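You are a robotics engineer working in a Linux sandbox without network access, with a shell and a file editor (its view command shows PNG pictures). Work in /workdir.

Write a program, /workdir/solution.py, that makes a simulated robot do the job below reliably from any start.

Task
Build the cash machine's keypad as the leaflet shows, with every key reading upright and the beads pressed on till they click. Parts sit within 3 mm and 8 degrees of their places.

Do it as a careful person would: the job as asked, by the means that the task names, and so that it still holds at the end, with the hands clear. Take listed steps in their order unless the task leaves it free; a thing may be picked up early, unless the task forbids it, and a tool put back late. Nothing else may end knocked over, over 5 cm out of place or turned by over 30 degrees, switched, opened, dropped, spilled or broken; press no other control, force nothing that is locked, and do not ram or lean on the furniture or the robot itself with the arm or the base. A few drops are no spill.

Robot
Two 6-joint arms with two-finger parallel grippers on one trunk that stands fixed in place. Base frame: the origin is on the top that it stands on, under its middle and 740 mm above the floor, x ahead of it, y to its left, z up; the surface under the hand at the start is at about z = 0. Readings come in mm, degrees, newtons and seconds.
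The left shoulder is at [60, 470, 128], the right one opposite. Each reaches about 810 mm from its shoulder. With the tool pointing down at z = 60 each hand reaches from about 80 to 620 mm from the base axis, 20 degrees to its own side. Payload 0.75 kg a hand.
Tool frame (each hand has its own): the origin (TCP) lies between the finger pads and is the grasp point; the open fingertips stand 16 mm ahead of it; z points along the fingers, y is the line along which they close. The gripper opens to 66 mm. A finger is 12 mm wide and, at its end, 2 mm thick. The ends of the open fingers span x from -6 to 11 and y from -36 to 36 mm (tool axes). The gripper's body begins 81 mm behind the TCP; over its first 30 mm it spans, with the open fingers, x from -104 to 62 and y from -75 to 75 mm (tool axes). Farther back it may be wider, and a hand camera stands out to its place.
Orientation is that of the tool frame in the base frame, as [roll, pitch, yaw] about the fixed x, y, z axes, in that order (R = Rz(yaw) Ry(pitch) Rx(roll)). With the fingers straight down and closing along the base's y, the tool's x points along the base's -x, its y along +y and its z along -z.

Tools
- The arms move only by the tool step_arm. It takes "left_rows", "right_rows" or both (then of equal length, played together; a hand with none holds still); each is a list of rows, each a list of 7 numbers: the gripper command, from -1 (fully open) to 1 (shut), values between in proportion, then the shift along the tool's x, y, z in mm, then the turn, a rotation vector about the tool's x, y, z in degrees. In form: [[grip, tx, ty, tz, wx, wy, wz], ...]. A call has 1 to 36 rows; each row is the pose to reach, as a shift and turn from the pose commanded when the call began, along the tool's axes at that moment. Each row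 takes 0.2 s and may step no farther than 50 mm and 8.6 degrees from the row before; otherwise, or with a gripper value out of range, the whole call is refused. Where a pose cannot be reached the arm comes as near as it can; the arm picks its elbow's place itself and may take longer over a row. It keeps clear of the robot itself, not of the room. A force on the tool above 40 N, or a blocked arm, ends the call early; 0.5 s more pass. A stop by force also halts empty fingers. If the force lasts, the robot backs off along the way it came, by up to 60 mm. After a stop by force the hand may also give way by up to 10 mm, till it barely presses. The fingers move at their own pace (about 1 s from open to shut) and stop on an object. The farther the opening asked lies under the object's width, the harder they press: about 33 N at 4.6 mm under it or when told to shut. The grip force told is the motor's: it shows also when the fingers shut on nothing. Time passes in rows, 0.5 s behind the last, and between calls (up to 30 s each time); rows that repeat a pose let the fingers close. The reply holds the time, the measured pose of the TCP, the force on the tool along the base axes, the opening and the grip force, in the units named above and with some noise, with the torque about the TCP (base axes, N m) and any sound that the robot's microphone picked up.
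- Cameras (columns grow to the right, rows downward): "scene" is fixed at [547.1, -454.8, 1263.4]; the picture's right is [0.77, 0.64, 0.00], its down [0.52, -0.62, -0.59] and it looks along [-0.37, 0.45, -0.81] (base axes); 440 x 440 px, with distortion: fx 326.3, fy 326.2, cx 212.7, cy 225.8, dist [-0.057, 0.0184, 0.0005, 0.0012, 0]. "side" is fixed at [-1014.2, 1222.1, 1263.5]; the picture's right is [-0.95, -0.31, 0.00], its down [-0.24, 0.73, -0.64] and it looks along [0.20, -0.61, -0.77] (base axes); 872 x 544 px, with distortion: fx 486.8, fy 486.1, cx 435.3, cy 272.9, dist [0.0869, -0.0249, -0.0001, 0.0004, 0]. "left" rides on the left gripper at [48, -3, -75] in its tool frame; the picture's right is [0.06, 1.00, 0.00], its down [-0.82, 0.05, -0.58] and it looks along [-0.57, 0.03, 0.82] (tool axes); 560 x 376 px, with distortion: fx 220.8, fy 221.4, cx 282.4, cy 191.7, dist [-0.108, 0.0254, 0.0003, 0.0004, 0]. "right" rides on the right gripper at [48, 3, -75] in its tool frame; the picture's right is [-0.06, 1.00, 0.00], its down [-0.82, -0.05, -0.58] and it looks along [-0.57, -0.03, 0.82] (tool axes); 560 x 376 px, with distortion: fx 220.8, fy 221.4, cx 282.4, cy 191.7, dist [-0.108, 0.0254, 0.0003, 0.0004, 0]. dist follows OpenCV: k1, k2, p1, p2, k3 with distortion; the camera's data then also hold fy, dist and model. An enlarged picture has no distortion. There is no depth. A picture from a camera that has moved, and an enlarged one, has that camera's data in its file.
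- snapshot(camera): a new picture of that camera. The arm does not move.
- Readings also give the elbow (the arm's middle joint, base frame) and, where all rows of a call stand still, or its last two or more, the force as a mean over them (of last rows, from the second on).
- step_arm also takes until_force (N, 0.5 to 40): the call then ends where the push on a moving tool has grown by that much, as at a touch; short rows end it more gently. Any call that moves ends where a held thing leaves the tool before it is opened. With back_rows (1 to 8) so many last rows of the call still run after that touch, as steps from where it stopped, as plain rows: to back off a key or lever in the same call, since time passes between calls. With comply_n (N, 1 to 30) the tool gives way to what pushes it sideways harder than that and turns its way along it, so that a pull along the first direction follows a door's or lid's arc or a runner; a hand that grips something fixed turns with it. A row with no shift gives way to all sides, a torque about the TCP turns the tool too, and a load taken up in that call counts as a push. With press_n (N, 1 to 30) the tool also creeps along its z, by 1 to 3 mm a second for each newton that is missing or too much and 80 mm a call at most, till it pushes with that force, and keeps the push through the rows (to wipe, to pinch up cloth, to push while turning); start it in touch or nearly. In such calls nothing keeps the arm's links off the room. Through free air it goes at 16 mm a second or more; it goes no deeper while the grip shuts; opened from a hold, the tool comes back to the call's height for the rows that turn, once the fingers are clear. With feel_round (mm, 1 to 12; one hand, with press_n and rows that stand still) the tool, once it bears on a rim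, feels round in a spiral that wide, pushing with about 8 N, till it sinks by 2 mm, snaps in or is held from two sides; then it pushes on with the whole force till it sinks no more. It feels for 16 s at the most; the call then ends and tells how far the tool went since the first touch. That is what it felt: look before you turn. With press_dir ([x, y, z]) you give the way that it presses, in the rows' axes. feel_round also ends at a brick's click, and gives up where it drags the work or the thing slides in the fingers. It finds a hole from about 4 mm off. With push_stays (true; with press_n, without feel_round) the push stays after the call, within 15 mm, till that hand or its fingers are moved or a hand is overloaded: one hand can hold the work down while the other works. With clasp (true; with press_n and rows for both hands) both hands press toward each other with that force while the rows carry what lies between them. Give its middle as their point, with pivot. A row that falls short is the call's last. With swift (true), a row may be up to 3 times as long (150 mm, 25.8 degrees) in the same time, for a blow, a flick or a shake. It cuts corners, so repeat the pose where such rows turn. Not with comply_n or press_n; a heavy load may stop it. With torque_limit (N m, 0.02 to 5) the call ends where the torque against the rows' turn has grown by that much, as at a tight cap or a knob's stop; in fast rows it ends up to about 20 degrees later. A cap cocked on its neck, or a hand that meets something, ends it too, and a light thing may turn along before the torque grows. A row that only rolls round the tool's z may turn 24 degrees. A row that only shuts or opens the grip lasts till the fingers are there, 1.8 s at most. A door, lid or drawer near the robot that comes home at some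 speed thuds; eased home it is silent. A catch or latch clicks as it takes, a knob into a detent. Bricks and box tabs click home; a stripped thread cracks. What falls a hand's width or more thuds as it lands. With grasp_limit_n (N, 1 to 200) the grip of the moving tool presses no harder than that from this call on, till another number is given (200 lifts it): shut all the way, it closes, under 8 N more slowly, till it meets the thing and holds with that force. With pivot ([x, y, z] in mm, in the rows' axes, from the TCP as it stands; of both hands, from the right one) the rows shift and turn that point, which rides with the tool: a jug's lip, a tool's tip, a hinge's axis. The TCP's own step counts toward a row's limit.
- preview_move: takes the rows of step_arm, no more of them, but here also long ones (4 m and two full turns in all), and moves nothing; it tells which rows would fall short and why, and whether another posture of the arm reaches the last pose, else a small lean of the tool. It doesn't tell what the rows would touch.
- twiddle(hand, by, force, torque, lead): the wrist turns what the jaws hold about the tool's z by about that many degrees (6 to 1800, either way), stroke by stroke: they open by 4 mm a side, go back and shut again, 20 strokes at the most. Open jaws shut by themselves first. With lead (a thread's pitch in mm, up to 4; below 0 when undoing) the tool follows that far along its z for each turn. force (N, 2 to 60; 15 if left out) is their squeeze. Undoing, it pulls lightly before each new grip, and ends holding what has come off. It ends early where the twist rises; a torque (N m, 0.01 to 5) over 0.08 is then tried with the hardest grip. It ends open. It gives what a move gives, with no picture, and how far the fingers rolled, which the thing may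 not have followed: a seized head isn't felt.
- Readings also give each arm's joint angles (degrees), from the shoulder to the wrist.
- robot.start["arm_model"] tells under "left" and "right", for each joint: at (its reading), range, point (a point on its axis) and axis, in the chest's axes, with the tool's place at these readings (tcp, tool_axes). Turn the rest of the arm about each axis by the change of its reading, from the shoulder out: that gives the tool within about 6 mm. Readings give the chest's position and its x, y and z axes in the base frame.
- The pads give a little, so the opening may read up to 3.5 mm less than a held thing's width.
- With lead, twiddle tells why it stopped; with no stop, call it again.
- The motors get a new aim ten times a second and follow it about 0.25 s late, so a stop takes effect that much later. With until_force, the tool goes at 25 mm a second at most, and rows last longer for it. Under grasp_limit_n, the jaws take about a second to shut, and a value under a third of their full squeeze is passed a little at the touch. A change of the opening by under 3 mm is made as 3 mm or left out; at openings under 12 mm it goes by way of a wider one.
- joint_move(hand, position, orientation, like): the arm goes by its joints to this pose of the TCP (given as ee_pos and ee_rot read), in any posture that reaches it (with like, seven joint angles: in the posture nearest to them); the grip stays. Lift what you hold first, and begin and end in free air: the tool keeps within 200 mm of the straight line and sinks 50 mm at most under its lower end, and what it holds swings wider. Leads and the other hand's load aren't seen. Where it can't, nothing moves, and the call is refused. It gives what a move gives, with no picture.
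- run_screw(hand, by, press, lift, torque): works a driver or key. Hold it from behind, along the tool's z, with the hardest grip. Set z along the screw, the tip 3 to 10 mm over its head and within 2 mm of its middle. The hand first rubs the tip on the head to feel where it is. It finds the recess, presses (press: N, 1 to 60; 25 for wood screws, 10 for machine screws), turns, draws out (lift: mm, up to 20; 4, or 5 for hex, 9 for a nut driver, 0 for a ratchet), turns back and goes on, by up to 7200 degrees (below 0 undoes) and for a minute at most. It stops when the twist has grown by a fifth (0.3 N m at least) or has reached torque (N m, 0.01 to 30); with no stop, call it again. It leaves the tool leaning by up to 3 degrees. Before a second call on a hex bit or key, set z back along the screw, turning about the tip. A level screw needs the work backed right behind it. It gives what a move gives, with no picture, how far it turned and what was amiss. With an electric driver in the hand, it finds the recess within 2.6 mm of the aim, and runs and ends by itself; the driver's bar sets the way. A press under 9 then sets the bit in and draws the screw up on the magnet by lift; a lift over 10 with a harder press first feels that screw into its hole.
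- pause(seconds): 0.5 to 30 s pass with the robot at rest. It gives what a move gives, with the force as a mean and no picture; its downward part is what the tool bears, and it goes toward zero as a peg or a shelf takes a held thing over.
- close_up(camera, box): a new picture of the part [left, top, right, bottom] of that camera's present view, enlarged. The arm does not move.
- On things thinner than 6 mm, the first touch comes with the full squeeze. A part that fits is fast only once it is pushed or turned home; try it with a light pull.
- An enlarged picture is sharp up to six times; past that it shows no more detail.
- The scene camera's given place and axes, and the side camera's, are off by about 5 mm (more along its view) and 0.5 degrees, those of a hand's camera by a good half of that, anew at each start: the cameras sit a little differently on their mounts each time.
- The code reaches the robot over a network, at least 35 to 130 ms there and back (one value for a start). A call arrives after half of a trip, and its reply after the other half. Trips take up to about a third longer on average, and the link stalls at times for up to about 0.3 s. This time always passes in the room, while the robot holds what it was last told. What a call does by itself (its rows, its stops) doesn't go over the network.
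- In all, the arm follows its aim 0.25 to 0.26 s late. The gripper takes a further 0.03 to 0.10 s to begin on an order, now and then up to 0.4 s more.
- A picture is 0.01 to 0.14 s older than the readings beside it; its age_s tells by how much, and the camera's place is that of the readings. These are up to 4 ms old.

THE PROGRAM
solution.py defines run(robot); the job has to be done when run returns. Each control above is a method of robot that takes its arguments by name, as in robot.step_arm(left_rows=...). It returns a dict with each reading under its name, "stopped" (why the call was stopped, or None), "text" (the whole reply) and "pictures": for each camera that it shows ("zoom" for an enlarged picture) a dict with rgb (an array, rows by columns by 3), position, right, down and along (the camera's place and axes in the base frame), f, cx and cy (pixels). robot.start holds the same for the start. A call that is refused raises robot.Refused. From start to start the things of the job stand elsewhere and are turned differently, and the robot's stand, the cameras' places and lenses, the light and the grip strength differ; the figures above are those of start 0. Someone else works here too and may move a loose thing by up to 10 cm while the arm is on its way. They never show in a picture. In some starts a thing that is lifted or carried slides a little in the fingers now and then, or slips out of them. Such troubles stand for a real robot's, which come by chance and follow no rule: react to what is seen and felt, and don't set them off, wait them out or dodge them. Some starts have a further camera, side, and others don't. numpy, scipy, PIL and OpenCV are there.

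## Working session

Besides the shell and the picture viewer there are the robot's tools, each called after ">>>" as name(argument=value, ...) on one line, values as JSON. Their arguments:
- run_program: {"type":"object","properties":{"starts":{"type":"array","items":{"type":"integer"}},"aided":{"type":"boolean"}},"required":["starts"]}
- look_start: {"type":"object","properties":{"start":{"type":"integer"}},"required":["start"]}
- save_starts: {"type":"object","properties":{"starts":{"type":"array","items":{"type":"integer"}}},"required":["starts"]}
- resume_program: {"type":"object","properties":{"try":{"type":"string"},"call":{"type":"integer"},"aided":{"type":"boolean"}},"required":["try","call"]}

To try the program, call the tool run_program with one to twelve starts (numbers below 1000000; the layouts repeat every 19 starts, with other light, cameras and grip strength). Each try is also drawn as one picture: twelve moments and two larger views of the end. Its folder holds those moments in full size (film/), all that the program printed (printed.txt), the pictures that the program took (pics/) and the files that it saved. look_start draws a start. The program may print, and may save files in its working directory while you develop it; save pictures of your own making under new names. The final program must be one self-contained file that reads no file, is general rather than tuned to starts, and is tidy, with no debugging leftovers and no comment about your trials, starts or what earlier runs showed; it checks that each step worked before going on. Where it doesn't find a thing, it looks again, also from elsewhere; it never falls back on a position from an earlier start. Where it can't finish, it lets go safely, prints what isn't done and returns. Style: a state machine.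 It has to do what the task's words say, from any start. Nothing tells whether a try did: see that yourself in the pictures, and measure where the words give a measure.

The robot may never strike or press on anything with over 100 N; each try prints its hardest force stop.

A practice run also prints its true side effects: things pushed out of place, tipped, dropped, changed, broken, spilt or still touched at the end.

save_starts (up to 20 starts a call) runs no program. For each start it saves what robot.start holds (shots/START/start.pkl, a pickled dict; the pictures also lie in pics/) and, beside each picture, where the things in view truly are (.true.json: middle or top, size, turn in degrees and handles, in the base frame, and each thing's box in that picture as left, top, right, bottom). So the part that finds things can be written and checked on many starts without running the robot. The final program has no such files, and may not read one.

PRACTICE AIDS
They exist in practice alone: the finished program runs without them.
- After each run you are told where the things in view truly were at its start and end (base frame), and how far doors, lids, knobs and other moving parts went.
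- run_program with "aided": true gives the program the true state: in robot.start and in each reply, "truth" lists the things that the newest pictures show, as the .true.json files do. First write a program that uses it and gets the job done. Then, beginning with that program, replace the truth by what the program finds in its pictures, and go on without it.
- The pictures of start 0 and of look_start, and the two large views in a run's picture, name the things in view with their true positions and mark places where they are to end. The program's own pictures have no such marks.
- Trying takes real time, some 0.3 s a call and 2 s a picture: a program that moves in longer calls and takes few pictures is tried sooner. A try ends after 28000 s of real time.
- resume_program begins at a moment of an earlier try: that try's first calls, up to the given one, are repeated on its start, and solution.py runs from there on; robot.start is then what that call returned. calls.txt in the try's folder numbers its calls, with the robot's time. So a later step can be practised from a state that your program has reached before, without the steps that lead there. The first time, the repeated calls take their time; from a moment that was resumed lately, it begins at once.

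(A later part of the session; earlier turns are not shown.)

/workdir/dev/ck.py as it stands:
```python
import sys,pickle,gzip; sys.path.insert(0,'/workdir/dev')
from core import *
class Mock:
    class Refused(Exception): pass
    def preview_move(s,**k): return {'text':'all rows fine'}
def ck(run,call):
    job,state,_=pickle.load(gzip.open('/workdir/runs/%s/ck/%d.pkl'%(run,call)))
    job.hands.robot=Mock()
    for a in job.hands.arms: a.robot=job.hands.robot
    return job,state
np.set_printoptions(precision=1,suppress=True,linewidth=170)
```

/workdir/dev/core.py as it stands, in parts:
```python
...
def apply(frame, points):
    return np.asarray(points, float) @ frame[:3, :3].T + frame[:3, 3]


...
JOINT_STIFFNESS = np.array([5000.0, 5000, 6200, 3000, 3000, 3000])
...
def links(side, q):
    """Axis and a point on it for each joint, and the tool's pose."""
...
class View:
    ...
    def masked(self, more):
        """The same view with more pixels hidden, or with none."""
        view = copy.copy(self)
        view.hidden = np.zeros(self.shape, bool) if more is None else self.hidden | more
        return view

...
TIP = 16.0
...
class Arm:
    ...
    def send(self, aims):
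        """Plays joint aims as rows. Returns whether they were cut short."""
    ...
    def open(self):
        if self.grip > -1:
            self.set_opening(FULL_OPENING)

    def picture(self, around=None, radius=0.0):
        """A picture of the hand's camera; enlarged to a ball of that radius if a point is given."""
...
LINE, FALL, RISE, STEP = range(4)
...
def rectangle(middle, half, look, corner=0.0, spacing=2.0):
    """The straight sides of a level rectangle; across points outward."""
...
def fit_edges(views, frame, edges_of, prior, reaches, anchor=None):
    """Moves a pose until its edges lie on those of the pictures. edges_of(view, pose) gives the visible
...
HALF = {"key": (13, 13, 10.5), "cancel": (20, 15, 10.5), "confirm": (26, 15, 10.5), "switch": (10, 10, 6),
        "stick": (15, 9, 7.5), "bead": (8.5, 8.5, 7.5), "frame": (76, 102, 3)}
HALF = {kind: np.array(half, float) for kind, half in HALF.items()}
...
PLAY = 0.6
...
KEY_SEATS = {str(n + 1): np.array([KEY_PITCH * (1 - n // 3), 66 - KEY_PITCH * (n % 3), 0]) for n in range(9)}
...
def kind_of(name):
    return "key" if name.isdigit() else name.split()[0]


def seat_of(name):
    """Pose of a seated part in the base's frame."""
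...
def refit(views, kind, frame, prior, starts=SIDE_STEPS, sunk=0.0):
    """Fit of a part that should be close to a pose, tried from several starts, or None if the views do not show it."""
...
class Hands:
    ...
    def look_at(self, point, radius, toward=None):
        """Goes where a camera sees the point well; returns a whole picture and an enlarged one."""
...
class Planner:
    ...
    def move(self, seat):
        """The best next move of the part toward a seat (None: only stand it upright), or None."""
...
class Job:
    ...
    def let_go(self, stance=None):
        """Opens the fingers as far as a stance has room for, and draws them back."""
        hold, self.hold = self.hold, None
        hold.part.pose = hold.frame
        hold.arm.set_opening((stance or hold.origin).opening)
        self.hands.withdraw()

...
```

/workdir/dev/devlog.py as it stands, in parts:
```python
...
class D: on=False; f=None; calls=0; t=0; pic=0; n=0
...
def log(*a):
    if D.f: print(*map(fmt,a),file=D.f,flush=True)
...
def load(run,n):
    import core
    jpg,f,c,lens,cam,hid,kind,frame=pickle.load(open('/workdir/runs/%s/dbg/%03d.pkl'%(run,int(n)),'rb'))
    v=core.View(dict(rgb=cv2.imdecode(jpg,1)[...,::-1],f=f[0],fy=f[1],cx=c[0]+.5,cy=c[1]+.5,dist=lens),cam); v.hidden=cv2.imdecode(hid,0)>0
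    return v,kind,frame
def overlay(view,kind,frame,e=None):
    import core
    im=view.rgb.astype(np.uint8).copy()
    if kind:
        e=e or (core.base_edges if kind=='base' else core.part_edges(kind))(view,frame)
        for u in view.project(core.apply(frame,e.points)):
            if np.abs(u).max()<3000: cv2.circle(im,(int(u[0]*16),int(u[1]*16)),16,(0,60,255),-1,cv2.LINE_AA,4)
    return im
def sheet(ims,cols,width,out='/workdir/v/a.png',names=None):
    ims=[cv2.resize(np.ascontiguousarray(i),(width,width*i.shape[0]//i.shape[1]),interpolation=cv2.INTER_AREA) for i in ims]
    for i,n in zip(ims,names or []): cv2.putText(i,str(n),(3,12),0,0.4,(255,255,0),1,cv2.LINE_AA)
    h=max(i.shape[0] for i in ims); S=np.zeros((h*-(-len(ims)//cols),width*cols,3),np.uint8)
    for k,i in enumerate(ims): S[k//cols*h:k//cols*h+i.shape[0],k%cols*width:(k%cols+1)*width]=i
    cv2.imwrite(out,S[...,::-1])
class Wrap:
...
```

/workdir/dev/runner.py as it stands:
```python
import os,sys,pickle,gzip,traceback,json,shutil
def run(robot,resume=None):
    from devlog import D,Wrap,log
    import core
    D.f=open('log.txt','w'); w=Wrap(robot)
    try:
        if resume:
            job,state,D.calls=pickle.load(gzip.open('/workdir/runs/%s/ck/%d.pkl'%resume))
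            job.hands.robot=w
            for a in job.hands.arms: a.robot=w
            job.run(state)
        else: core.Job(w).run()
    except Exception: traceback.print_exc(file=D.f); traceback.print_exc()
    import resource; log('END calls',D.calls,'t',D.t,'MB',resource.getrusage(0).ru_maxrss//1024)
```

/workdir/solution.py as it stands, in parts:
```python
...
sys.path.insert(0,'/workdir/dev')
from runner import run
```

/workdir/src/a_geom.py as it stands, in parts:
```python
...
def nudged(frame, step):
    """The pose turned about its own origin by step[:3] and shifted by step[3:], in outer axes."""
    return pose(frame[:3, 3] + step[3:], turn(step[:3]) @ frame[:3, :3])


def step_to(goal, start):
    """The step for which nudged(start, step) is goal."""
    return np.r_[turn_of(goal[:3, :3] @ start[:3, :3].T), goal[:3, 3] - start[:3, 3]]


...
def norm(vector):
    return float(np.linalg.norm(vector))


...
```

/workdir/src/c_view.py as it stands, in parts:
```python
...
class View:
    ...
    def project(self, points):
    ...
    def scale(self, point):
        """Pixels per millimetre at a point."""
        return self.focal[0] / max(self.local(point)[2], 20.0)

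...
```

```bash
cd /workdir; cat src/e_edges.py src/g_find.py
```

```text
# ---------------------------------------------------------------- fitting a pose to edges

LINE, FALL, RISE, STEP = range(4)


@dataclass
class Edges:
    """Points on curves of a body, with the direction across each curve and what is seen there:
    a dark LINE, a FALL or RISE of brightness in that direction, or any STEP of colour."""
    points: np.ndarray
    across: np.ndarray
    along: np.ndarray
    look: np.ndarray

    def __add__(self, other):
        return Edges(*(np.concatenate(pair) for pair in zip(vars(self).values(), vars(other).values())))

    def __getitem__(self, chosen):
        return Edges(*(values[chosen] for values in vars(self).values()))


def segment(start, end, across, look, spacing=2.0):
    start, end = np.array(start, float), np.array(end, float)
    count = max(2, int(norm(end - start) / spacing))
    points = start + (end - start) * ((np.arange(count) + 0.5) / count)[:, None]
    return Edges(points, np.tile(across, (count, 1)).astype(float), np.tile(unit(end - start), (count, 1)),
                 np.full(count, look))


def rectangle(middle, half, look, corner=0.0, spacing=2.0):
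    """The straight sides of a level rectangle; across points outward."""
    sides = []
    for out, way, depth, length in ((X, Y, *half), (-X, Y, *half), (Y, X, *half[::-1]), (-Y, X, *half[::-1])):
        centre = np.array(middle, float) + out * depth
        sides.append(segment(centre - way * (length - corner), centre + way * (length - corner), out, look, spacing))
    return sum(sides[1:], sides[0])


def circle(middle, radius, look, count=20):
    turns = np.arange(count) * 2 * np.pi / count
    out = np.c_[np.cos(turns), np.sin(turns), np.zeros(count)]
    return Edges(middle + out * radius, out, np.cross(Z, out), np.full(count, look))


def find_edges(view, frame, edges, reach):
    """Searches across each edge point. Returns rows of equations for a step of the pose (right side in mm),
    which points found an edge, and which were in sight."""
    points = apply(frame, edges.points)
    uv = view.project(points)
    moves = np.stack([view.project(points + 0.5 * axis) - uv for axis in np.eye(3)], 1) * 2
    along = np.einsum("ni,nij->nj", edges.along @ frame[:3, :3].T, moves)
    across = np.einsum("ni,nij->nj", edges.across @ frame[:3, :3].T, moves)
    normal = unit(np.c_[-along[:, 1], along[:, 0]])
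    normal *= np.where((normal * across).sum(1) < 0, -1, 1)[:, None]
    scale = view.focal[0] / np.maximum(view.local(points)[:, 2], 20)
    typical = float(np.median(scale))
    sigma = max(0.9, 0.22 * typical)
    pad = int(6 * sigma) + 1
    span = int(2 * max(reach * typical, 2.0))
    offsets = np.arange(-span - pad, span + pad + 1) / 2
    samples = (uv[:, None, None] + normal[:, None, None] * offsets[None, None, :, None]
               + along[:, None, None] * np.linspace(-0.8, 0.8, 5)[None, :, None, None])
    in_sight = view.free(samples[:, 2, [pad // 2, span + pad, -pad // 2]]).all(1)
    profile = lookup(view.rgb, samples).mean(1)
    profile /= profile.mean(1, keepdims=True) + 6
    slope = gaussian_filter1d(profile, 2 * sigma, axis=1, order=1) * 5 * sigma
    grey = np.float32([0.4, 0.45, 0.15])
    trough = gaussian_filter1d(profile @ grey, 2 * sigma, axis=1, order=2) * 10 * sigma ** 2
    tint = np.linalg.norm(slope - slope.mean(-1, keepdims=True), axis=-1)
    responses = np.stack([trough, -slope @ grey, slope @ grey, np.hypot(slope @ grey, 3 * tint)])
    response = responses[edges.look, np.arange(len(uv)), pad - 1:len(offsets) - pad + 1]
    offsets = offsets[pad:-pad]
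    middle = response[:, 1:-1]
    peaks = (middle >= response[:, :-2]) & (middle > response[:, 2:])
    merit = np.where(peaks, np.minimum(middle, 0.5 + 0.2 * middle), 0) * np.exp(-(2 * offsets / span) ** 2)
    best, row = merit.argmax(1), np.arange(len(uv))
    before, top, after = (response[row, best + k] for k in range(3))
    miss = (offsets[best] + 0.25 * np.clip((after - before) / (2 * top - before - after + 1e-9), -1, 1)) / scale
    found = in_sight & (merit[row, best] > 0.02) & (top > np.where(edges.look == LINE, 0.08, 0.05))
    shift = np.einsum("nij,nj->ni", moves, normal) / scale[:, None]
    return np.c_[np.radians(np.cross(points - frame[:3, 3], shift)), shift], miss, found, in_sight


@dataclass
class Fit:
    pose: np.ndarray
    support: float
    seen: float
    covariance: np.ndarray = None


def fit_edges(views, frame, edges_of, prior, reaches, anchor=None):
    """Moves a pose until its edges lie on those of the pictures. edges_of(view, pose) gives the visible
    edges; prior is the covariance (or the spreads) of the pose about the anchor, or about where it starts."""
    anchor = frame if anchor is None else anchor
    stiffness = np.linalg.inv(prior) if np.ndim(prior) == 2 else np.diag(1 / np.square(np.array(prior, float)))
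    for reach in reaches:
        parts = [find_edges(view, frame, edges_of(view, frame), reach) for view in views]
        design, miss, found, in_sight = (np.concatenate(column) for column in zip(*parts))
        pull, step = stiffness @ step_to(anchor, frame), np.zeros(6)
        grain = max(0.15, 0.35 / min(view.scale(frame[:3, 3]) for view in views))
        for spread in np.geomspace(reach, max(reach / 5, grain), 5):
            weights = found / (1 + ((miss - design @ step) / spread) ** 2) ** 2 / max(grain, reach / 8) ** 2
            normal = design.T @ (design * weights[:, None]) + stiffness
            step = np.linalg.solve(normal, design.T @ (weights * miss) + pull)
        frame = nudged(frame, step)
    agreeing = found & (np.abs(miss - design @ step) < 2.5 * grain)
    return Fit(frame, agreeing.sum() / max(in_sight.sum(), 1), in_sight.mean(), np.linalg.inv(normal))


def finger_edges(opening):
    """The outline that the fingertips show to their camera."""
    edges = []
    for sign in (-1, 1):
        def corner(back, x, y):
            section = finger_section(back)
            return section[x], sign * (opening / 2 - 0.1 + section[y]), TIP - back
        edges += [segment(corner(0, 0, 2), corner(0, 1, 2), -sign * Y, RISE, 0.7)[1:-1],
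                  segment(corner(1, 0, 2), corner(30, 0, 2), -sign * Y, RISE, 1.5),
                  segment(corner(1, 1, 3), corner(22, 1, 3), X, RISE, 1.5)]
    return sum(edges[1:], edges[0])


def fit_mount(arm, views):
    """Corrects the camera's place on the hand by where it sees the open fingers; returns whether it could."""
    edges = finger_edges(arm.opening)
    for view in views:
        view.camera, view.hidden = arm.mount, np.zeros(view.shape, bool)
    fits = [fit_edges(views[1::3], pose(start), lambda *_: edges, (0.4, 0.4, 0.4, 4, 4, 4), (5, 3, 2, 1, 0.7), np.eye(4))
            for start in ((0, 0, 0), (4, 3, 0), (4, -3, 0), (-4, 3, 0), (-4, -3, 0))]
    best = max(fits, key=lambda fit: fit.support)
    if best.support > 0.7:
        arm.mount = inverse(best.pose) @ arm.mount
    hidden = finger_mask(views[0], arm.mount, arm.opening)
    for view in views:
        view.hidden = hidden
    return best.support > 0.7

# ---------------------------------------------------------------- finding parts in pictures

PEN_INSET = {"key": 1.75, "cancel": 1.4, "confirm": 1.4}
PLATE_HALF, PLATE_TOP = 9.1, 6.5
BORE = 3.2
SIDE_STEPS = [np.r_[0, 0, 0, 4 * way] for way in (X, -X, Y, -Y)]
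PATCH = 11.5 - np.stack(np.meshgrid(np.arange(24), np.arange(24), indexing="ij"), -1)
PATCH_CELL = {"key": (0.8, 0.8), "cancel": (0.5, 1.0), "confirm": (0.5, 1.0)}
# The writing on the keys, as 24 rows of 24 bits.
GLYPHS = {
    "1": "0000000000400000e00001e00007e0000ee0001cc00038c00070c00000c00000c00001c0"
         "000180000180000180000180000300000300000300000300000200000000000000000000",
    "2": "000f80001fe00018f00000300000380000380000300000700000700001e00003c0000f80"
         "001e0000780000f00001c00003f80001ffc0001fe0000000000000000000000000000000",
    "3": "000000000e00003fe0003ff00000700000700000700000700000f00007e0000fc00003c0"
         "0000e000006000006000806001c0e000e0c000f380007f80003e00000000000000000000",
    "4": "00c00000c00001c00001c00001c00001c00001c70001870001870001830001c30001ff00"
         "00ff00007f00000300000300000300000300000300000300000000000000000000000000",
    "5": "00000000ffc000ffc001c3c001c00001c00001c00000f80000fe00000f800003800001c0"
         "0000c00000c00001c00001c001c18001ff8000ff00003e00000000000000000000000000",
    "6": "000180000300000600000e00000c00001800003800003000007000007f0000ff8000e180"
         "00c0c000c0c000c1c000e180007f80007f00001c00000000000000000000019f8001f000",
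    "7": "000000000000007000007c00000f00000380000180000180001f00000fe0000360000300"
         "000300000600000600000600000600000600000600000400000000000000000000000000",
    "8": "003e0000ff8000c18000c0c000c0c000e180007380003f00001e00007e0000e70000c380"
         "01818001818001018001818001c38000ff00003c00000000000000000000000000000000",
    "9": "000000003f00007f8000e18000c18000c18000c18000c300006300007f00003f00000300"
         "00030000030000018000038000038000018000038000010000000000000001ff8001f900",
    "cancel": "00000000000000000000000000000000000438000478000440000440000443b9b443bbf4"
              "42aa5442aa7442aa6442aa447baabe73abb2208100000000000000000000000000000000",
    "confirm": "00000000000000000000000000000000000000040030060070020040000042ef5647effe"
               "45e3aa45022a45062a45062a77062a220208000000000000000000000000000000000000",
}


def outline(view, frame, solids, spacing=1.5):
    """Edges of the silhouette that a body of convex solids shows to a view."""
    hulls, rims = [], []
    for solid in solids:
        uv = view.project(apply(frame, solid)).astype(np.float32)
        order = cv2.convexHull(uv, returnPoints=False).ravel()
        corners = solid[np.r_[order, order[0]]]
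        sides = np.diff(corners, axis=0)
        marks = np.r_[0, np.cumsum(np.linalg.norm(sides, axis=1))]
        ticks = np.arange(spacing / 2, marks[-1], spacing)
        side = np.searchsorted(marks, ticks) - 1
        points = corners[side] + unit(sides[side]) * (ticks - marks[side])[:, None]
        hulls.append(uv[order])
        rims.append(Edges(points, unit(points - solid.mean(0)), unit(sides[side]), np.full(len(ticks), STEP)))
    if len(solids) == 1:
        return rims[0]
    outer = [[cv2.pointPolygonTest(hull, point, True) < -0.3 for point in view.project(apply(frame, rim.points)).tolist()]
             for rim, hull in zip(rims, hulls[::-1])]
    return rims[0][np.array(outer[0])] + rims[1][np.array(outer[1])]


def part_edges(kind, sunk=0.0):
    """The function that gives the edges which a view shows of a kind of part, whose foot may be sunk in a hole."""
    half = HALF[kind]
    if kind == "switch":
        marks = circle(9 * Z, 6, STEP) + rectangle(PLATE_TOP * Z, (PLATE_HALF,) * 2, FALL, 1, 1.5)
    elif kind == "stick":
        marks = rectangle(TONGUE_MIDDLE + Z, TONGUE_HALF[:2], STEP, 8, 3)
    elif kind in PEN_INSET:
        marks = rectangle(half[2] * Z, half[:2] - PEN_INSET[kind], LINE, 2.5, 1.5)

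    def visible(view, frame):
        sight = unit(apply(inverse(frame), view.eye))
        edges = outline(view, frame, SOLIDS[kind])
        edges = edges[edges.points[:, 2] > sunk - half[2] - 0.01]
        if kind == "bead":
            return edges + circle(math.copysign(half[2], sight[2]) * Z, BORE, RISE)
        return edges + marks if sight[2] > 0.3 else edges

    return frame_edges if kind == "frame" else visible


def quadrangles(view, point, radius):
    """Corners of the smooth four-sided patches that a view shows near a point."""
    scale, middle = view.scale(point), view.project(point)
    sigma = max(1.0, 0.2 * scale)
    smooth = blur(view.log, sigma)
    slope = np.hypot(cv2.Sobel(smooth, -1, 1, 0), cv2.Sobel(smooth, -1, 0, 1)).max(-1) * sigma / 3.2
    found = []
    for threshold in (0.05, 0.09, 0.16, 0.28):
        count, labels, stats, centres = cv2.connectedComponentsWithStats((slope < threshold).astype(np.uint8), connectivity=4)
        for label in range(1, count):
            if not 60 < stats[label, 4] / scale ** 2 < 2200 or norm(centres[label] - middle) > radius * scale:
                continue
            rim = cv2.findContours((labels == label).astype(np.uint8), cv2.RETR_EXTERNAL, cv2.CHAIN_APPROX_NONE)[0][0]
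            corners = four_corners(rim)
            if corners is not None and all(np.abs(corners.mean(0) - other.mean(0)).max() > scale or abs(
                    cv2.contourArea(corners) / cv2.contourArea(other) - 1) > 0.12 for other in found):
                found.append(corners)
    return found


def four_corners(contour):
    """Corners of a contour that is a quadrangle with rounded corners, counterclockwise in the picture."""
    hull = cv2.convexHull(contour, clockwise=True)[:, 0].astype(np.float32)
    area = cv2.contourArea(hull)
    if len(hull) < 4 or cv2.contourArea(contour) < 0.6 * area:
        return None
    first, second = np.unravel_index(np.linalg.norm(hull[:, None] - hull, axis=-1).argmax(), (len(hull),) * 2)
    aside = (hull - hull[first]) @ ((hull[second] - hull[first])[::-1] * (1, -1))
    tips = sorted({first, second, aside.argmax(), aside.argmin()})
    if len(tips) < 4:
        return None
    lines = []
    for start, end in zip(tips, tips[1:] + [tips[0] + len(hull)]):
        chain = hull[np.arange(start, end + 1) % len(hull)]
        marks = np.r_[0, np.cumsum(np.linalg.norm(np.diff(chain, axis=0), axis=1))]
        ends = [[np.interp(share * marks[-1], marks, values) for values in chain.T] + [1] for share in (0.22, 0.78)]
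        lines.append(np.cross(*ends))
    corners = np.cross(lines, np.roll(lines, 1, 0))
    if np.abs(corners[:, 2]).min() < 1e-6:
        return None
    corners = (corners[:, :2] / corners[:, 2:]).astype(np.float32)
    return corners if cv2.isContourConvex(corners) and 0.97 < cv2.contourArea(corners) / area < 1.13 else None


def face_poses(view, corners, half):
    """Poses of a level rectangle, seen from above, that has these corners in a view."""
    rays = np.ascontiguousarray(view.rays(corners)[:, :2])
    model = np.array([(1, 1, 0), (-1, 1, 0), (-1, -1, 0), (1, -1, 0)], float) * (*half, 0)
    for start in range(1 if half[0] == half[1] else 2):
        _, turns, places, errors = cv2.solvePnPGeneric(model, np.roll(rays, start, 0), np.eye(3), None, flags=cv2.SOLVEPNP_IPPE)
        for vector, place, error in zip(turns, places, errors.ravel()):
            if error * place[2, 0] < min(0.6, 0.12 + 2.5 * errors.min() * place[2, 0]):
                yield view.camera @ pose(place.ravel(), cv2.Rodrigues(vector)[0])


def face_patch(view, frame, kind):
    """The middle of a key's face, straightened, as the share of light that ink takes away."""
    points = apply(frame, np.dstack([PATCH * PATCH_CELL[kind], np.full(PATCH.shape[:2], HALF[kind][2])]))
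    patch = lookup(blur(view.grey, max(0.5, 0.25 * view.scale(frame[:3, 3]))), view.project(points))
    return cv2.morphologyEx(patch, cv2.MORPH_BLACKHAT, disc(3))


def glyph(name):
    bits = np.unpackbits(np.frombuffer(bytes.fromhex(GLYPHS[name]), np.uint8))
    return bits.reshape(PATCH.shape[:2]).astype(np.float32)


def read_face(view, frame, kind):
    """How well the writing on a face matches a key's, that key's name, and its pose with the writing upright."""
    patch = cv2.copyMakeBorder(blur(face_patch(view, frame, kind), 0.6), 1, 1, 1, 1, cv2.BORDER_CONSTANT)
    readings = [(float(cv2.matchTemplate(np.rot90(patch, -quarters).copy(), blur(glyph(name), 0.7), cv2.TM_CCOEFF_NORMED).max()),
                 name, quarters)
                for name in GLYPHS if kind_of(name) == kind for quarters in range(0, 4, 1 if kind == "key" else 2)]
    score, name, quarters = max(readings)
    return score, name, frame @ flat(0, 0, 0, 90 * quarters)


def keys_in(view, point, radius):
    """The keys near a point whose faces a view shows, the clearest first."""
    found = []
    for corners in quadrangles(view, point, radius):
        for kind, inset in PEN_INSET.items():
            for face in face_poses(view, corners, HALF[kind][:2] - inset - 0.7):
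                frame = face @ pose(-Z * HALF[kind][2])
                if abs(frame[2, 3] - point[2]) < 25:
                    fit = fit_edges([view], frame, part_edges(kind), (8, 8, 8, 5, 5, 5), (1.2, 0.8, 0.5))
                    score, name, frame = read_face(view, fit.pose, kind)
                    if fit.support > 0.55 and score > (0.75 if kind == "key" else 0.6):
                        found.append((score + fit.support, Part(kind, frame, name)))
    keys = []
    for _, key in sorted(found, key=lambda entry: -entry[0]):
        if all(norm(key.place - other.place) > 18 for other in keys):
            keys.append(key)
    return keys


def resting_axes(kind):
    """Attitudes in which a part may lie on the bench."""
    def spun(axes, period, step=15):
        return [turn(Z * yaw) @ axes for yaw in range(0, period, step)]

    if kind == "bead":
        return [np.eye(3)] + spun(turn(X * 90), 180, 30)
    if kind == "switch":
        leaning = [turn(way * 24) @ axes for way in (X, -X, Y, -Y) for axes in spun(np.eye(3), 90)]
        return spun(np.eye(3), 90) + spun(turn(X * 90), 360) + leaning
    if kind == "stick":
        return [axes for tilt in (0 * X, 15 * Y, -13 * Y, 90 * X, -90 * X) for axes in spun(turn(tilt), 360, 8)]
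    lying = spun(turn(X * 90), 180, 12)
    return lying + (spun(np.eye(3), 90) if kind == "key" else spun(turn(Y * 90), 180, 12) + spun(np.eye(3), 180))


WARM, RED, BLACK, PLAIN = range(4)


def painted(kind, frame, eye):
    """Convex pieces of a part with their colours, those at the back first."""
    sight = apply(inverse(frame), eye)
    if kind == "switch":
        body, button = (SOLIDS[kind][0], BLACK), (SOLIDS[kind][1], RED)
        plate = CORNERS * (PLATE_HALF, PLATE_HALF, 0) + PLATE_TOP * Z, PLAIN
        return [body, plate, button] if sight[2] > 6 else [button, body]
    return [(solid, RED if kind == "bead" else WARM) for solid in SOLIDS[kind]]


def paints(view, point):
    """Masks of card, red and dark in a view, as they show near a point."""
    colours = view.colours
    card = morph(colours.warm & ~colours.red | colours.lime, cv2.MORPH_CLOSE, 1.2 * view.scale(point))
    around = view.cover(point + CORNERS * (40, 40, 0)) & ~view.hidden
    usual = np.percentile(colours.light[around], 65) if around.any() else 0
    dark = (colours.light < usual * np.where(colours.mat, 0.38, 0.68)) & ~card & ~colours.red
    return np.dstack([card, colours.red, dark]).astype(np.float32)


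def colour_match(view, kind, frame):
    """The share of a part's silhouette that has the colours it should have."""
    masks, labels = paints(view, frame[:3, 3]), np.full(view.shape, PLAIN)
    for solid, colour in painted(kind, frame, view.eye):
        labels[view.cover(apply(frame, solid))] = colour
    shares = [masks[shown, colour].mean() for colour in (WARM, RED, BLACK)
              if (shown := (labels == colour) & ~view.hidden).sum() > 20]
    return float(max(shares, default=0.0))


def shape_guesses(kind, views, point, reach, grounds):
    """Resting poses near a point, with how well their silhouettes match the views' colours; the best first."""
    cell, half = (1.5, 48) if kind == "stick" else (1.0, 26 + int(HALF[kind][0]))
    cells = int(reach / cell)
    ticks = np.arange(-half - cells, half + cells + 1) * cell
    level = point + np.dstack([*np.meshgrid(ticks, ticks, indexing="ij"), np.zeros((len(ticks),) * 2)])
    maps = [np.where(view.free(uv)[..., None], lookup(paints(view, point), uv), np.float32(0.3))
            for view in views for uv in [view.project(level)]]
    middle = np.concatenate(SOLIDS[kind]).mean(0)
    guesses = []
    for axes, ground in itertools.product(resting_axes(kind), grounds):
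        lowest = (np.concatenate(SOLIDS[kind]) @ axes[2]).min()
        frame = pose((*(point - axes @ middle)[:2], ground - lowest), axes)
        score = np.zeros((2 * cells + 1,) * 2)
        for view, masks in zip(views, maps):
            labels = np.full((2 * half + 1,) * 2, 255, np.uint8)
            for solid, colour in painted(kind, frame, view.eye):
                rays = apply(frame, solid) - view.eye
                spots = (view.eye + rays * (point[2] - view.eye[2]) / rays[:, 2:] - point)[:, 1::-1] / cell + half
                cv2.fillConvexPoly(labels, cv2.convexHull(np.round(8 * spots).astype(np.int32)), colour, shift=3)
            band = morph(labels < 255, cv2.MORPH_DILATE, 3) & (labels == 255) | (labels == PLAIN)
            shown = [colour for colour in (WARM, RED, BLACK) if (labels == colour).any()]
            for colour in shown:
                pattern = (labels == colour) / (labels == colour).sum() - band / band.sum()
                score += cv2.matchTemplate(masks[..., colour], pattern.astype(np.float32), cv2.TM_CCORR) / len(shown)
        best = np.unravel_index(np.argmax(score), score.shape)
        guesses.append((float(score.max()) / len(views), shifted(frame, (*(np.array(best) - cells) * cell, 0))))
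    return sorted(guesses, key=lambda guess: -guess[0])


def fit_shape(kind, views, point, reach, grounds):
    """The best fit of a kind of part to the views near a point, and how convincing it is, from 0 to 1."""
    options = []
    for score, frame in shape_guesses(kind, views, point, reach, grounds)[:12]:
        if score > 0.4:
            fit = fit_edges(views, frame, part_edges(kind), (6, 6, 8, 3, 3, 1.5), (2.5, 1.5, 1.0, 0.6))
            options.append((score * fit.support, fit))
    return max(options, key=lambda option: option[0], default=(0.0, None))


def refit(views, kind, frame, prior, starts=SIDE_STEPS, sunk=0.0):
    """Fit of a part that should be close to a pose, tried from several starts, or None if the views do not show it."""
    best = None
    for start in (np.zeros(6), *starts):
        fit = fit_edges(views, nudged(frame, start), part_edges(kind, sunk), prior, (3, 2, 1.2, 0.8, 0.5), frame)
        if best is None or fit.support > best.support + 0.03:
            best = fit
        if best.support > 0.85:
            break
    log('   refit', kind, best.support, best.seen, colour_match(views[-1], kind, best.pose), step_to(best.pose, frame))  #dbg
    show(views[-1], kind, best.pose)  #dbg
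    return best if best.support > 0.55 and best.seen > 0.3 else None


def at_rest(views, kind, frame, levels):
    """A fitted pose, made exactly level and set on its ground if it nearly is so."""
    if kind == "bead":
        side = unit(np.cross(Z, frame[:3, 2]) + 1e-6 * Y)
        frame = pose(frame[:3, 3], np.c_[np.cross(side, frame[:3, 2]), side, frame[:3, 2]])
    up = frame[:3, np.abs(frame[2, :3]).argmax()]
    up = up * np.sign(up[2])
    if angle(up, Z) > (12 if kind == "bead" else 6):
        return frame
    level = pose(frame[:3, 3], turn(unit(np.cross(up, Z)) * angle(up, Z)) @ frame[:3, :3])
    lowest = apply(level, np.concatenate(SOLIDS[kind]))[:, 2].min()
    drop = min((ground - lowest for ground in levels), key=abs)
    if abs(drop) > 3:
        return frame
    sight = frame[:3, 3] - views[-1].eye
    level = shifted(level, sight * drop / sight[2])
    return fit_edges(views, level, part_edges(kind), (0.02, 0.02, 3, 2, 2, 0.02), (1.0, 0.6)).pose
```

```bash
cd /workdir/dev; cat > q4.py <<'E'
from ck import *
from devlog import load
import os,re
for run in sys.argv[1:]:
    L=open('/workdir/runs/%s/log.txt'%run).read()
    job,_=ck(run,max(int(f[:-4]) for f in os.listdir('/workdir/runs/%s/ck'%run))); base=job.bench.base
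    out=[]
    for m in re.finditer(r'plate ([\d.]+) ([\d.]+).*\n\s+pic (\d+)',L):
        v,k,f=load(run,m[3])
        if k!='frame': continue
        a=base@seat_of('frame')
        fits=[fit_edges([v],nudged(a,np.r_[0,0,0,s,0]),frame_edges,(0.1,0.1,0.4,1.5,1.5,0.5),(2.5,1.5,0.8,0.5),a) for s in ((0,0),(2,0),(-2,0),(0,2),(0,-2))]
        b=max(fits,key=lambda f:f.support)
        out.append('%s:%s>%.2f/%.2f %.1f %.1f|'%(m[3],m[1],fits[0].support,b.support,*step_to(b.pose,a)[3:5]))
    print(run,' '.join(out))
E
python3 q4.py 019_start2 019_start8
```

```text
019_start2 77:0.86>0.84/0.84 0.3 -0.2| 79:0.83>0.79/0.79 0.4 -0.1| 80:0.84>0.81/0.81 0.3 0.1| 85:0.85>0.79/0.79 0.3 0.4| 86:0.81>0.76/0.76 -0.1 0.2| 91:0.84>0.77/0.77 -0.3 0.1| 93:0.87>0.78/0.78 -0.3 -0.1| 95:0.89>0.79/0.79 -0.1 -0.1| 96:0.79>0.70/0.70 -0.0 -0.1| 101:0.81>0.76/0.76 0.8 -0.2| 102:0.74>0.68/0.68 0.6 -0.5| 104:0.86>0.81/0.81 0.5 -0.5| 106:0.93>0.93/0.93 -0.7 0.2| 108:0.00>0.00/0.00 0.0 0.0| 114:0.85>0.78/0.79 -0.2 -0.8| 115:0.80>0.72/0.72 0.4 -0.6| 120:0.85>0.80/0.80 0.1 -0.6| 121:0.73>0.73/0.73 -0.3 -0.4| 122:0.80>0.78/0.78 0.1 -0.5| 124:0.86>0.82/0.82 0.3 -0.5| 150:0.66>0.75/0.75 0.5 -0.2| 151:0.82>0.76/0.76 0.1 1.3| 159:0.83>0.78/0.83 -0.2 3.0| 160:0.79>0.71/0.74 -0.1 1.5| 168:0.86>0.82/0.82 -0.3 1.3| 170:0.85>0.84/0.84 -0.2 1.1| 171:0.80>0.75/0.75 -0.4 1.4| 173:0.92>0.85/0.86 -0.8 1.0| 184:0.74>0.74/0.78 -0.6 2.5| 185:0.92>0.89/0.89 -0.4 1.4| 193:0.98>0.97/0.97 -0.3 1.3| 195:0.98>0.97/0.97 -0.4 1.3| 196:0.97>0.98/0.98 -0.7 1.3| 204:0.94>0.84/0.87 -0.5 3.3| 206:0.97>0.86/0.86 -0.4 1.1| 208:0.97>0.86/0.86 -0.4 1.1| 209:0.78>0.83/0.83 -1.6 3.4| 211:0.74>0.94/0.94 -0.5 1.1| 216:0.76>0.96/0.96 -0.5 1.3| 218:0.66>0.96/0.96 -0.4 1.1| 220:0.67>0.93/0.93 -0.3 1.2| 222:0.66>0.97/0.97 -0.2 1.1| 224:0.66>0.96/0.96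 -0.3 1.3| 226:0.71>0.95/0.95 -0.3 1.1| 228:0.67>1.00/1.00 -0.3 1.2| 230:0.69>0.97/0.97 -0.3 1.3| 232:0.65>0.97/0.97 -0.0 1.1| 234:0.66>0.98/0.98 -0.1 1.2| 236:0.68>0.97/0.97 -0.2 1.2| 238:0.65>0.97/0.97 -0.2 1.4| 240:0.66>0.97/0.97 -0.1 1.2| 244:1.00>0.98/0.98 -0.2 1.4| 246:0.58>0.98/0.98 -0.2 1.4| 248:0.65>0.90/0.95 -0.0 1.5| 250:0.62>0.94/0.94 0.1 1.5| 252:0.65>0.91/0.91 -0.0 1.5| 254:0.68>0.94/0.94 0.1 1.4| 255:0.91>0.89/0.89 0.0 1.4| 257:0.63>0.89/0.89 0.0 1.4| 259:0.62>0.90/0.91 0.2 1.5| 261:0.64>0.87/0.87 -0.0 1.4| 262:0.96>0.94/0.94 0.0 1.5| 271:1.00>1.00/1.00 -0.2 1.2| 272:1.00>1.00/1.00 -0.1 1.4| 274:1.00>1.00/1.00 -0.0 1.4| 275:1.00>1.00/1.00 -0.0 1.5| 277:0.99>1.00/1.00 -0.1 1.4| 279:1.00>1.00/1.00 -0.0 1.4| 281:1.00>1.00/1.00 -0.1 1.2| 283:1.00>1.00/1.00 -0.2 1.2| 285:0.90>0.91/0.91 -0.2 1.5| 287:1.00>1.00/1.00 -0.1 1.3| 289:1.00>1.00/1.00 0.0 1.1| 291:1.00>1.00/1.00 0.1 1.1| 293:0.99>0.99/0.99 -0.0 1.2| 295:0.88>0.82/0.91 0.5 2.9| 297:0.97>0.97/0.97 0.1 1.4| 299:1.00>1.00/1.00 -0.2 1.2| 301:1.00>1.00/1.00 0.0 1.3| 303:0.99>1.00/1.00 0.1 1.4| 305:0.86>0.92/0.92 0.3 1.2| 307:1.00>1.00/1.00 0.2 1.4|
019_start8 67:0.91>0.82/0.82 -0.9 -0.6| 70:0.73>0.62/0.62 -0.6 -0.2| 72:0.71>0.63/0.63 -0.8 -0.3| 73:0.70>0.62/0.62 0.1 0.3| 78:0.99>0.98/0.98 0.2 0.7| 79:0.94>0.92/0.92 0.3 0.4| 84:0.91>0.90/0.90 0.3 0.0| 85:0.89>0.86/0.86 0.2 0.3| 95:0.74>0.74/0.74 0.6 1.0| 97:0.71>0.66/0.66 0.7 0.8| 98:0.75>0.69/0.69 0.6 0.9| 103:0.90>0.87/0.87 0.0 0.2| 104:0.86>0.77/0.78 0.2 0.2| 112:0.94>0.89/0.89 -0.1 0.2| 113:0.91>0.85/0.85 0.0 0.4| 118:0.60>0.55/0.55 0.2 0.6| 119:0.63>0.62/0.62 -0.2 1.1| 124:0.84>0.82/0.86 -0.4 2.9| 125:0.86>0.82/0.82 -0.2 1.5| 136:1.00>0.99/0.99 -0.2 1.1| 137:0.99>0.98/0.98 -0.4 1.0| 142:0.81>0.83/0.84 -0.9 2.0| 143:0.97>0.94/0.94 -0.8 1.2| 148:0.86>0.86/0.86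 -1.2 0.8| 149:0.82>0.81/0.88 -2.6 -0.8| 151:0.83>0.78/0.78 -0.5 0.9| 170:0.95>0.96/0.96 -0.5 1.1| 171:0.98>0.97/0.97 -0.5 0.9| 173:0.93>0.91/0.91 -0.7 0.9| 178:0.71>0.93/0.93 -0.6 0.9| 179:0.74>0.93/0.93 -0.8 0.8| 181:0.72>0.93/0.93 -0.0 -0.0| 182:0.95>0.95/0.95 -0.4 1.0| 184:0.99>0.99/0.99 -0.4 1.2| 192:1.00>1.00/1.00 -0.6 1.0| 193:0.98>0.78/0.97 -0.7 1.3| 195:0.98>0.83/0.97 -0.6 1.3| 197:0.98>0.78/0.97 -0.6 1.2| 199:0.99>1.00/1.00 -0.9 1.1| 201:0.99>1.00/1.00 -0.8 1.1| 203:0.99>1.00/1.00 -0.7 1.1| 205:1.00>1.00/1.00 0.9 2.3| 206:0.91>1.00/1.00 0.9 2.3| 208:0.99>1.00/1.00 -0.6 1.2| 210:1.00>1.00/1.00 -0.6 1.0| 212:0.99>0.99/0.99 -0.6 1.2| 214:0.99>0.99/0.99 -0.5 1.2| 216:1.00>1.00/1.00 -0.4 1.0|
```

```bash
cd /workdir/dev; cat > q5.py <<'E'
from ck import *
from devlog import load
import os,re
from scipy.ndimage import median_filter
def mk(hole,pen,d=15.0):
    e=rectangle(3*Z,HALF["frame"][:2],FALL,10,3)
    for name,seat in KEY_SEATS.items():
        if hole or not name.isdigit(): e+=rectangle(seat+3*Z,HALF[kind_of(name)][:2]+PLAY,RISE,4,3)
        if pen and name.isdigit(): e+=rectangle(seat+3*Z,np.array([d,d]),LINE,4,3)
    return e
V={'hole':mk(1,0),'pen':mk(0,1),'both':mk(1,1),'pen15.3':mk(0,1,15.3),'pen14.7':mk(0,1,14.7)}
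tot={k:[] for k in V}
for run in sys.argv[1:]:
    L=open('/workdir/runs/%s/log.txt'%run).read()
    job,_=ck(run,max(int(f[:-4]) for f in os.listdir('/workdir/runs/%s/ck'%run))); a=job.bench.base@seat_of('frame')
    R={k:[] for k in V}
    for m in re.finditer(r'plate ([\d.]+) ([\d.]+).*\n\s+pic (\d+)',L):
        v,k,f=load(run,m[3])
        if k!='frame' or float(m[2])<0.1: continue
        for n,e in V.items():
            fits=[fit_edges([v],nudged(a,np.r_[0,0,0,s,0]),lambda *_:e,(0.1,0.1,0.4,1.5,1.5,0.5),(2.5,1.5,0.8,0.5),a) for s in ((0,0),)]
            b=max(fits,key=lambda f:f.support); R[n].append((b.support,*step_to(b.pose,a)[3:5]))
    ref=median_filter(np.median([np.array(r)[:,1:] for r in R.values()],0),(9,1),mode='nearest')
    for n in V:
        r=np.array(R[n]); d=r[:,1:]-ref; tot[n]+=list(np.c_[r[:,0],d])
for n,t in tot.items():
    t=np.array(t); e=np.linalg.norm(t[:,1:],axis=1)
    print(n,len(t),'support %.2f p10 %.2f'%(t[:,0].mean(),np.percentile(t[:,0],10)),'bias %.2f %.2f'%tuple(np.median(t[:,1:],0)),'err med %.2f p90 %.2f  >1: %d >1.5: %d'%(np.median(e),np.percentile(e,90),(e>1).sum(),(e>1.5).sum()))
E
time python3 q5.py 019_start2 019_start8 019_start5 019_start3 019_start14 019_start6
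```

```text
hole 355 support 0.88 p10 0.73 bias 0.00 0.00 err med 0.21 p90 0.77  >1: 27 >1.5: 16
pen 355 support 0.91 p10 0.77 bias 0.00 0.00 err med 0.18 p90 0.62  >1: 18 >1.5: 8
both 355 support 0.90 p10 0.76 bias 0.00 0.00 err med 0.18 p90 0.66  >1: 16 >1.5: 6
pen15.3 355 support 0.88 p10 0.73 bias -0.00 -0.03 err med 0.23 p90 0.75  >1: 20 >1.5: 9
pen14.7 355 support 0.87 p10 0.70 bias 0.00 0.04 err med 0.27 p90 0.72  >1: 22 >1.5: 9
real	0m46.243s
user	0m46.285s
sys	0m0.412s
```

```bash
cd /workdir/dev; cat > xb.py <<'E'
import os,sys,pickle,gzip,traceback
from devlog import D,Wrap,log,show
from core import *
def load(robot,run,call):
    D.f=open('log.txt','w'); w=Wrap(robot)
    job,state,D.calls=pickle.load(gzip.open('/workdir/runs/%s/ck/%d.pkl'%(run,call)))
    job.hands.robot=w
    for a in job.hands.arms: a.robot=w
    return job,state,w
def beads(w):
    r=w.snapshot(camera='scene')
    log('truth',[(t.get('name'),t.get('middle') or t.get('top'),t.get('turn')) for t in (r.get('truth') or []) if 'bead' in str(t)][:3])
E
cat > x2.py <<'E'
from xb import *
def run(robot):
    job,state,w=load(robot,'019_start13',349)
    try:
        job.seat()
        arm=job.arm; seat=job.bench.base@seat_of('bead 3')
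        log('axes',arm.tool[:3,1],arm.tool[:3,2],'force',arm.force)
        joints,tool=links(arm.side,arm.q)
        levers=np.array([np.cross(axis,apply(tool,Z*TIP)-point)@-Z for axis,point in joints]); start=arm.aim
        for force in range(4,38,4):
            arm.send([start+force*levers/JOINT_STIFFNESS]*3)
            v=arm.picture(seat[:3,3],25); f=refit([v.masked(None)],'bead',job.hold.frame,(6,6,1,2,2,2),())
            log('F',force,arm.force,'tool',step_to(arm.reading,tool),'bead',f and step_to(f.pose,seat))
            if arm.clicked: break
        arm.send(list(np.linspace(arm.aim,arm.q,4)[1:]))
        job.let_go(job.move.put)
        for way in (X,-X,-Y):
            try:
                v=job.hands.look_at(seat[:3,3],16,way+0.35*Z)[1]; f=refit([v],'bead',seat,(6,6,1,2,2,2)); log('side',way,f and step_to(f.pose,seat),v.eye-seat[:3,3])
            except Trouble as t: log(t)
        r=w.snapshot(camera='scene'); log(r.get('truth'))
    except Exception: traceback.print_exc(file=D.f)
E
cat ../solution.py; cp ../solution.py stub.py; sed -i 's/from runner import run/from x2 import run/' ../solution.py; cat ../solution.py
```

```text
import sys
sys.path.insert(0,'/workdir/dev')
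from runner import run
import sys
sys.path.insert(0,'/workdir/dev')
from x2 import run
```

>>> resume_program(try="019_start13", call=349, aided=true)

```text
start 13: the program ran to its end; ended at 538 s after 48 calls; force stops 0; side effects: none; picture: runs/020_start13/film.png
truly, at the start (base frame, mm): push switch middle [354.0, 42.0, 16.0], turned -174.0 degrees; spring stick middle [406.0, 115.0, 16.0], turned -90.0 degrees; key frame middle [400.0, -365.0, 23.0], turned -90.0 degrees; number one key middle [314.0, 291.0, 15.0], turned 34.0 degrees; number two key middle [160.0, -334.0, 11.0], turned 56.0 degrees; number three key middle [326.0, 126.0, 19.0], turned 179.0 degrees; number four key middle [504.0, 212.0, 16.0], turned 52.0 degrees; number five key middle [199.0, -472.0, 11.0], turned -87.0 degrees; number six key middle [432.0, 253.0, 19.0], turned -139.0 degrees; number seven key middle [200.0, -213.0, 14.0], turned 51.0 degrees; number eight key middle [233.0, 145.0, 19.0], turned -86.0 degrees; number nine key middle [479.0, 24.0, 19.0], turned 59.0 degrees; cancel key middle [339.0, 189.0, 19.0], turned -118.0 degrees; confirm key middle [210.0, -428.0, 17.0], turned -86.0 degrees; red bead middle [509.0, -63.0, 8.0], turned 95.0 degrees; red bead middle [510.0, -160.0, 8.0], turned -178.0 degrees
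truly, at the end (base frame, mm): push switch middle [299.0, -165.0, 22.0], turned 90.0 degrees; spring stick middle [329.0, -165.0, 22.0], turned -90.0 degrees; key frame middle [331.0, -109.0, 35.0], turned -90.0 degrees; number one key middle [314.0, 292.0, 15.0], turned 34.0 degrees; number two key middle [160.0, -334.0, 11.0], turned 56.0 degrees; number three key middle [326.0, 126.0, 19.0], turned 179.0 degrees; number four key middle [505.0, 212.0, 15.0], turned 52.0 degrees; number five key middle [199.0, -472.0, 11.0], turned -87.0 degrees; number six key middle [432.0, 253.0, 19.0], turned -139.0 degrees; number seven key middle [200.0, -213.0, 14.0], turned 51.0 degrees; number eight key middle [233.0, 145.0, 19.0], turned -86.0 degrees; number nine key middle [479.0, 24.0, 19.0], turned 59.0 degrees; cancel key middle [339.0, 189.0, 19.0], turned -118.0 degrees; confirm key middle [210.0, -428.0, 17.0], turned -87.0 degrees; red bead middle [331.0, -201.0, 46.0], turned -111.0 degrees; red bead middle [269.0, -19.0, 46.0], turned 80.0 degrees
```

```bash
cd /workdir; grep -E "^F |axes|side|SOUND|down|pic" runs/020_start13/log.txt | cut -c1-170; tail -2 runs/020_start13/log.txt | head -1| cut -c1-400
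```

```text
      pic 1 call 353
      pic 2 call 353
      pic 3 call 358
      pic 4 call 358
   down [-0.4 0.3 -0.4 -0.9 -0.8 -0.8] [0.7 -0.1 4.1]
axes [1.0 0.0 -0.0] [-0.0 0.0 -1.0] force [0.7 -0.1 4.1]
      pic 5 call 363
F 4 [2.3 1.8 8.6] tool [-0.0 0.0 0.0 0.2 0.2 -0.1] bead [-1.6 -1.2 0.4 1.1 0.8 0.7]
      pic 6 call 365
F 8 [1.3 2.6 10.3] tool [-0.0 0.0 -0.1 0.2 0.2 -0.2] bead [-1.8 -1.5 0.3 1.1 0.7 0.6]
      pic 7 call 367
F 12 [-2.0 -2.1 11.3] tool [0.0 0.0 -0.1 0.2 0.2 -0.4] bead [-1.7 -0.8 0.4 1.1 0.7 0.5]
      pic 8 call 369
F 16 [-5.6 -3.8 14.0] tool [-0.1 0.0 -0.0 0.3 0.3 -1.0] bead [-2.1 -1.4 0.5 1.2 0.7 -0.0]
      pic 9 call 371
F 20 [2.4 2.7 18.0] tool [-0.0 -0.1 0.2 0.4 0.4 -1.5] bead [-2.0 -1.4 0.7 1.3 0.8 -0.1]
      pic 10 call 373
F 24 [-0.4 -0.1 17.6] tool [-0.3 0.0 0.1 0.2 0.0 -3.2] bead [-2.4 -1.3 0.6 1.1 0.5 -0.5]
      pic 11 call 375
F 28 [-2.6 -1.4 20.4] tool [-0.3 0.0 -0.0 0.2 -0.1 -3.4] bead [-2.4 -1.4 0.5 1.1 0.4 -0.7]
      pic 12 call 377
F 32 [5.8 5.8 27.1] tool [-0.3 0.0 -0.0 0.1 -0.1 -3.6] bead [-2.1 -1.5 0.5 1.0 0.4 -0.8]
      pic 13 call 379
F 36 [0.5 1.5 29.0] tool [-0.3 0.0 -0.0 0.1 -0.1 -3.7] bead [-2.2 -1.6 0.5 1.0 0.4 -0.8]
      pic 14 call 387
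      pic 15 call 388
side [1.0 0.0 0.0] [-0.1 2.6 -0.0 -1.9 0.6 -0.1] [156.7 -3.6 63.1]
      pic 16 call 392
side [-1.0 -0.0 -0.0] [-0.2 -2.3 0.0 1.6 0.3 -0.1] [-154.3 5.6 63.8]
      pic 17 call 396
side [-0.0 -1.0 -0.0] [2.4 -0.3 -0.0 1.0 2.0 -0.4] [-4.8 -159.9 63.4]
side [-0.0 -1.0 -0.0] [2.4 -0.3 -0.0 1.0 2.0 -0.4] [-4.8 -159.9 63.4]
```

```bash
cd /workdir; python3 - <<'E'
import sys; sys.path.insert(0,'dev')
from devlog import *
ims=[load('020_start13',n)[0].rgb.astype(np.uint8) for n in (5,13,15,16,17)]+[overlay(*load('020_start13',17))]
sheet(ims,3,520,names=[5,13,15,16,17,17])
E
```

```text
(no output)
```

View /workdir/v/a.png

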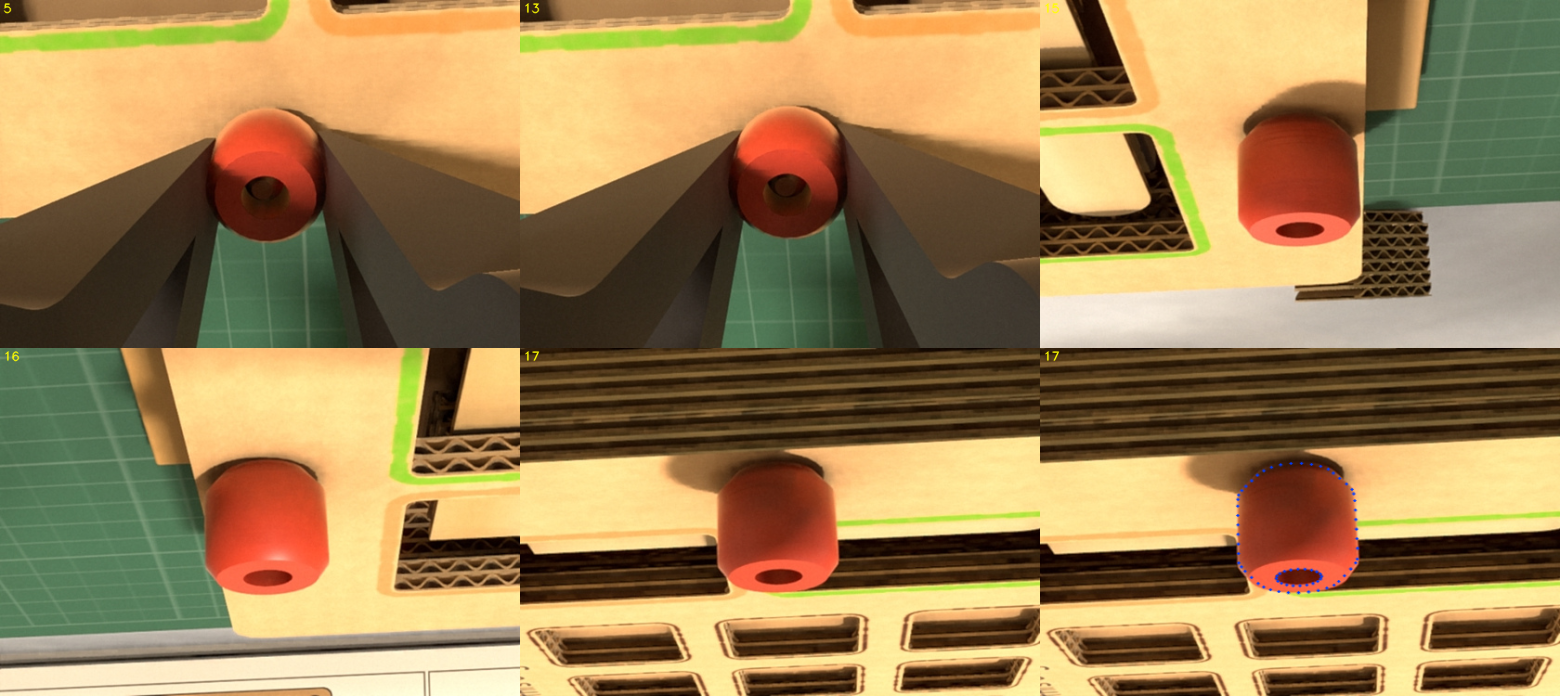

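```bash
cd /workdir; for s in 2 3 5 6 8 13 14; do echo "-- $s: $(grep -E "found bead|move bead|SOUND" runs/019_start$s/log.txt | sed -E 's/.*found bead None \[([0-9.]+) ([-0-9.]+).*tilt ([0-9]+).*/F(\1,\2 t\3)/; s/ move bead (.) (left|right) (final|\[).*lean ([-0-9]+).*/M\1:\3:\4/; s/.*heard: ([a-z]+).*/\1/' | tr '\n' ' ')"; done
python3 - <<'E'
import sys,re; sys.path.insert(0,'dev')
from devlog import *
ims,names=[],[]
for s in (3,5,13,14,2,6):
    L=open('runs/019_start%d/log.txt'%s).read()
    for b in (1,2,3):
        blk=L.split('== PICK bead %d'%b)[-1]
        n=re.search(r'pic (\d+)',blk)[1]; v,k,f=load('019_start%d'%s,n)
        u=v.project(f[:3,3]); r=int(13*v.scale(f[:3,3])); x,y=int(u[0]),int(u[1])
        im=np.pad(v.rgb.astype(np.uint8),((r,r),(r,r),(0,0)))[y:y+2*r,x:x+2*r]
        ims.append(cv2.resize(im,(256,256),interpolation=cv2.INTER_CUBIC)); names.append('%d b%d'%(s,b))
sheet(ims,6,256,names=names)
E
```

```text
-- 2: F(457.8,-187.7 t0) F(418.6,-139.8 t0) F(445.4,-91.0 t0) M1:final:10 snap M2:final:0 snap M3:final:10 snap 
-- 3: F(450.8,-129.9 t0) F(520.4,-116.0 t90) F(515.8,-37.9 t0) M1:final:0 M1:final:-10 snap M2:final:20 snap M3:[:-60 M3:final:0 
-- 5: F(393.6,-182.8 t0) F(459.7,-86.8 t0) F(466.3,20.9 t90) M1:final:-10 snap M2:final:10 snap M3:[:60 M3:final:0 
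-- 6: F(422.9,-90.3 t0) F(451.1,-7.2 t0) F(448.0,187.8 t0) M1:final:0 snap M2:final:10 snap M3:final:-10 snap 
-- 8: F(422.8,-238.6 t0) F(467.6,-211.5 t0) F(509.0,-180.7 t0) M1:final:0 snap M2:final:0 snap M3:final:10 snap 
-- 13: F(512.4,-160.2 t0) F(475.4,-113.3 t0) F(511.6,-62.9 t90) M1:final:0 snap M2:final:10 snap M3:[:60 M3:final:0 
-- 14: F(515.8,-50.6 t90) F(442.7,-24.9 t0) F(493.8,30.2 t0) M1:final:-10 snap M2:final:-20 snap pop M3:[:-60 M3:final:0 
```

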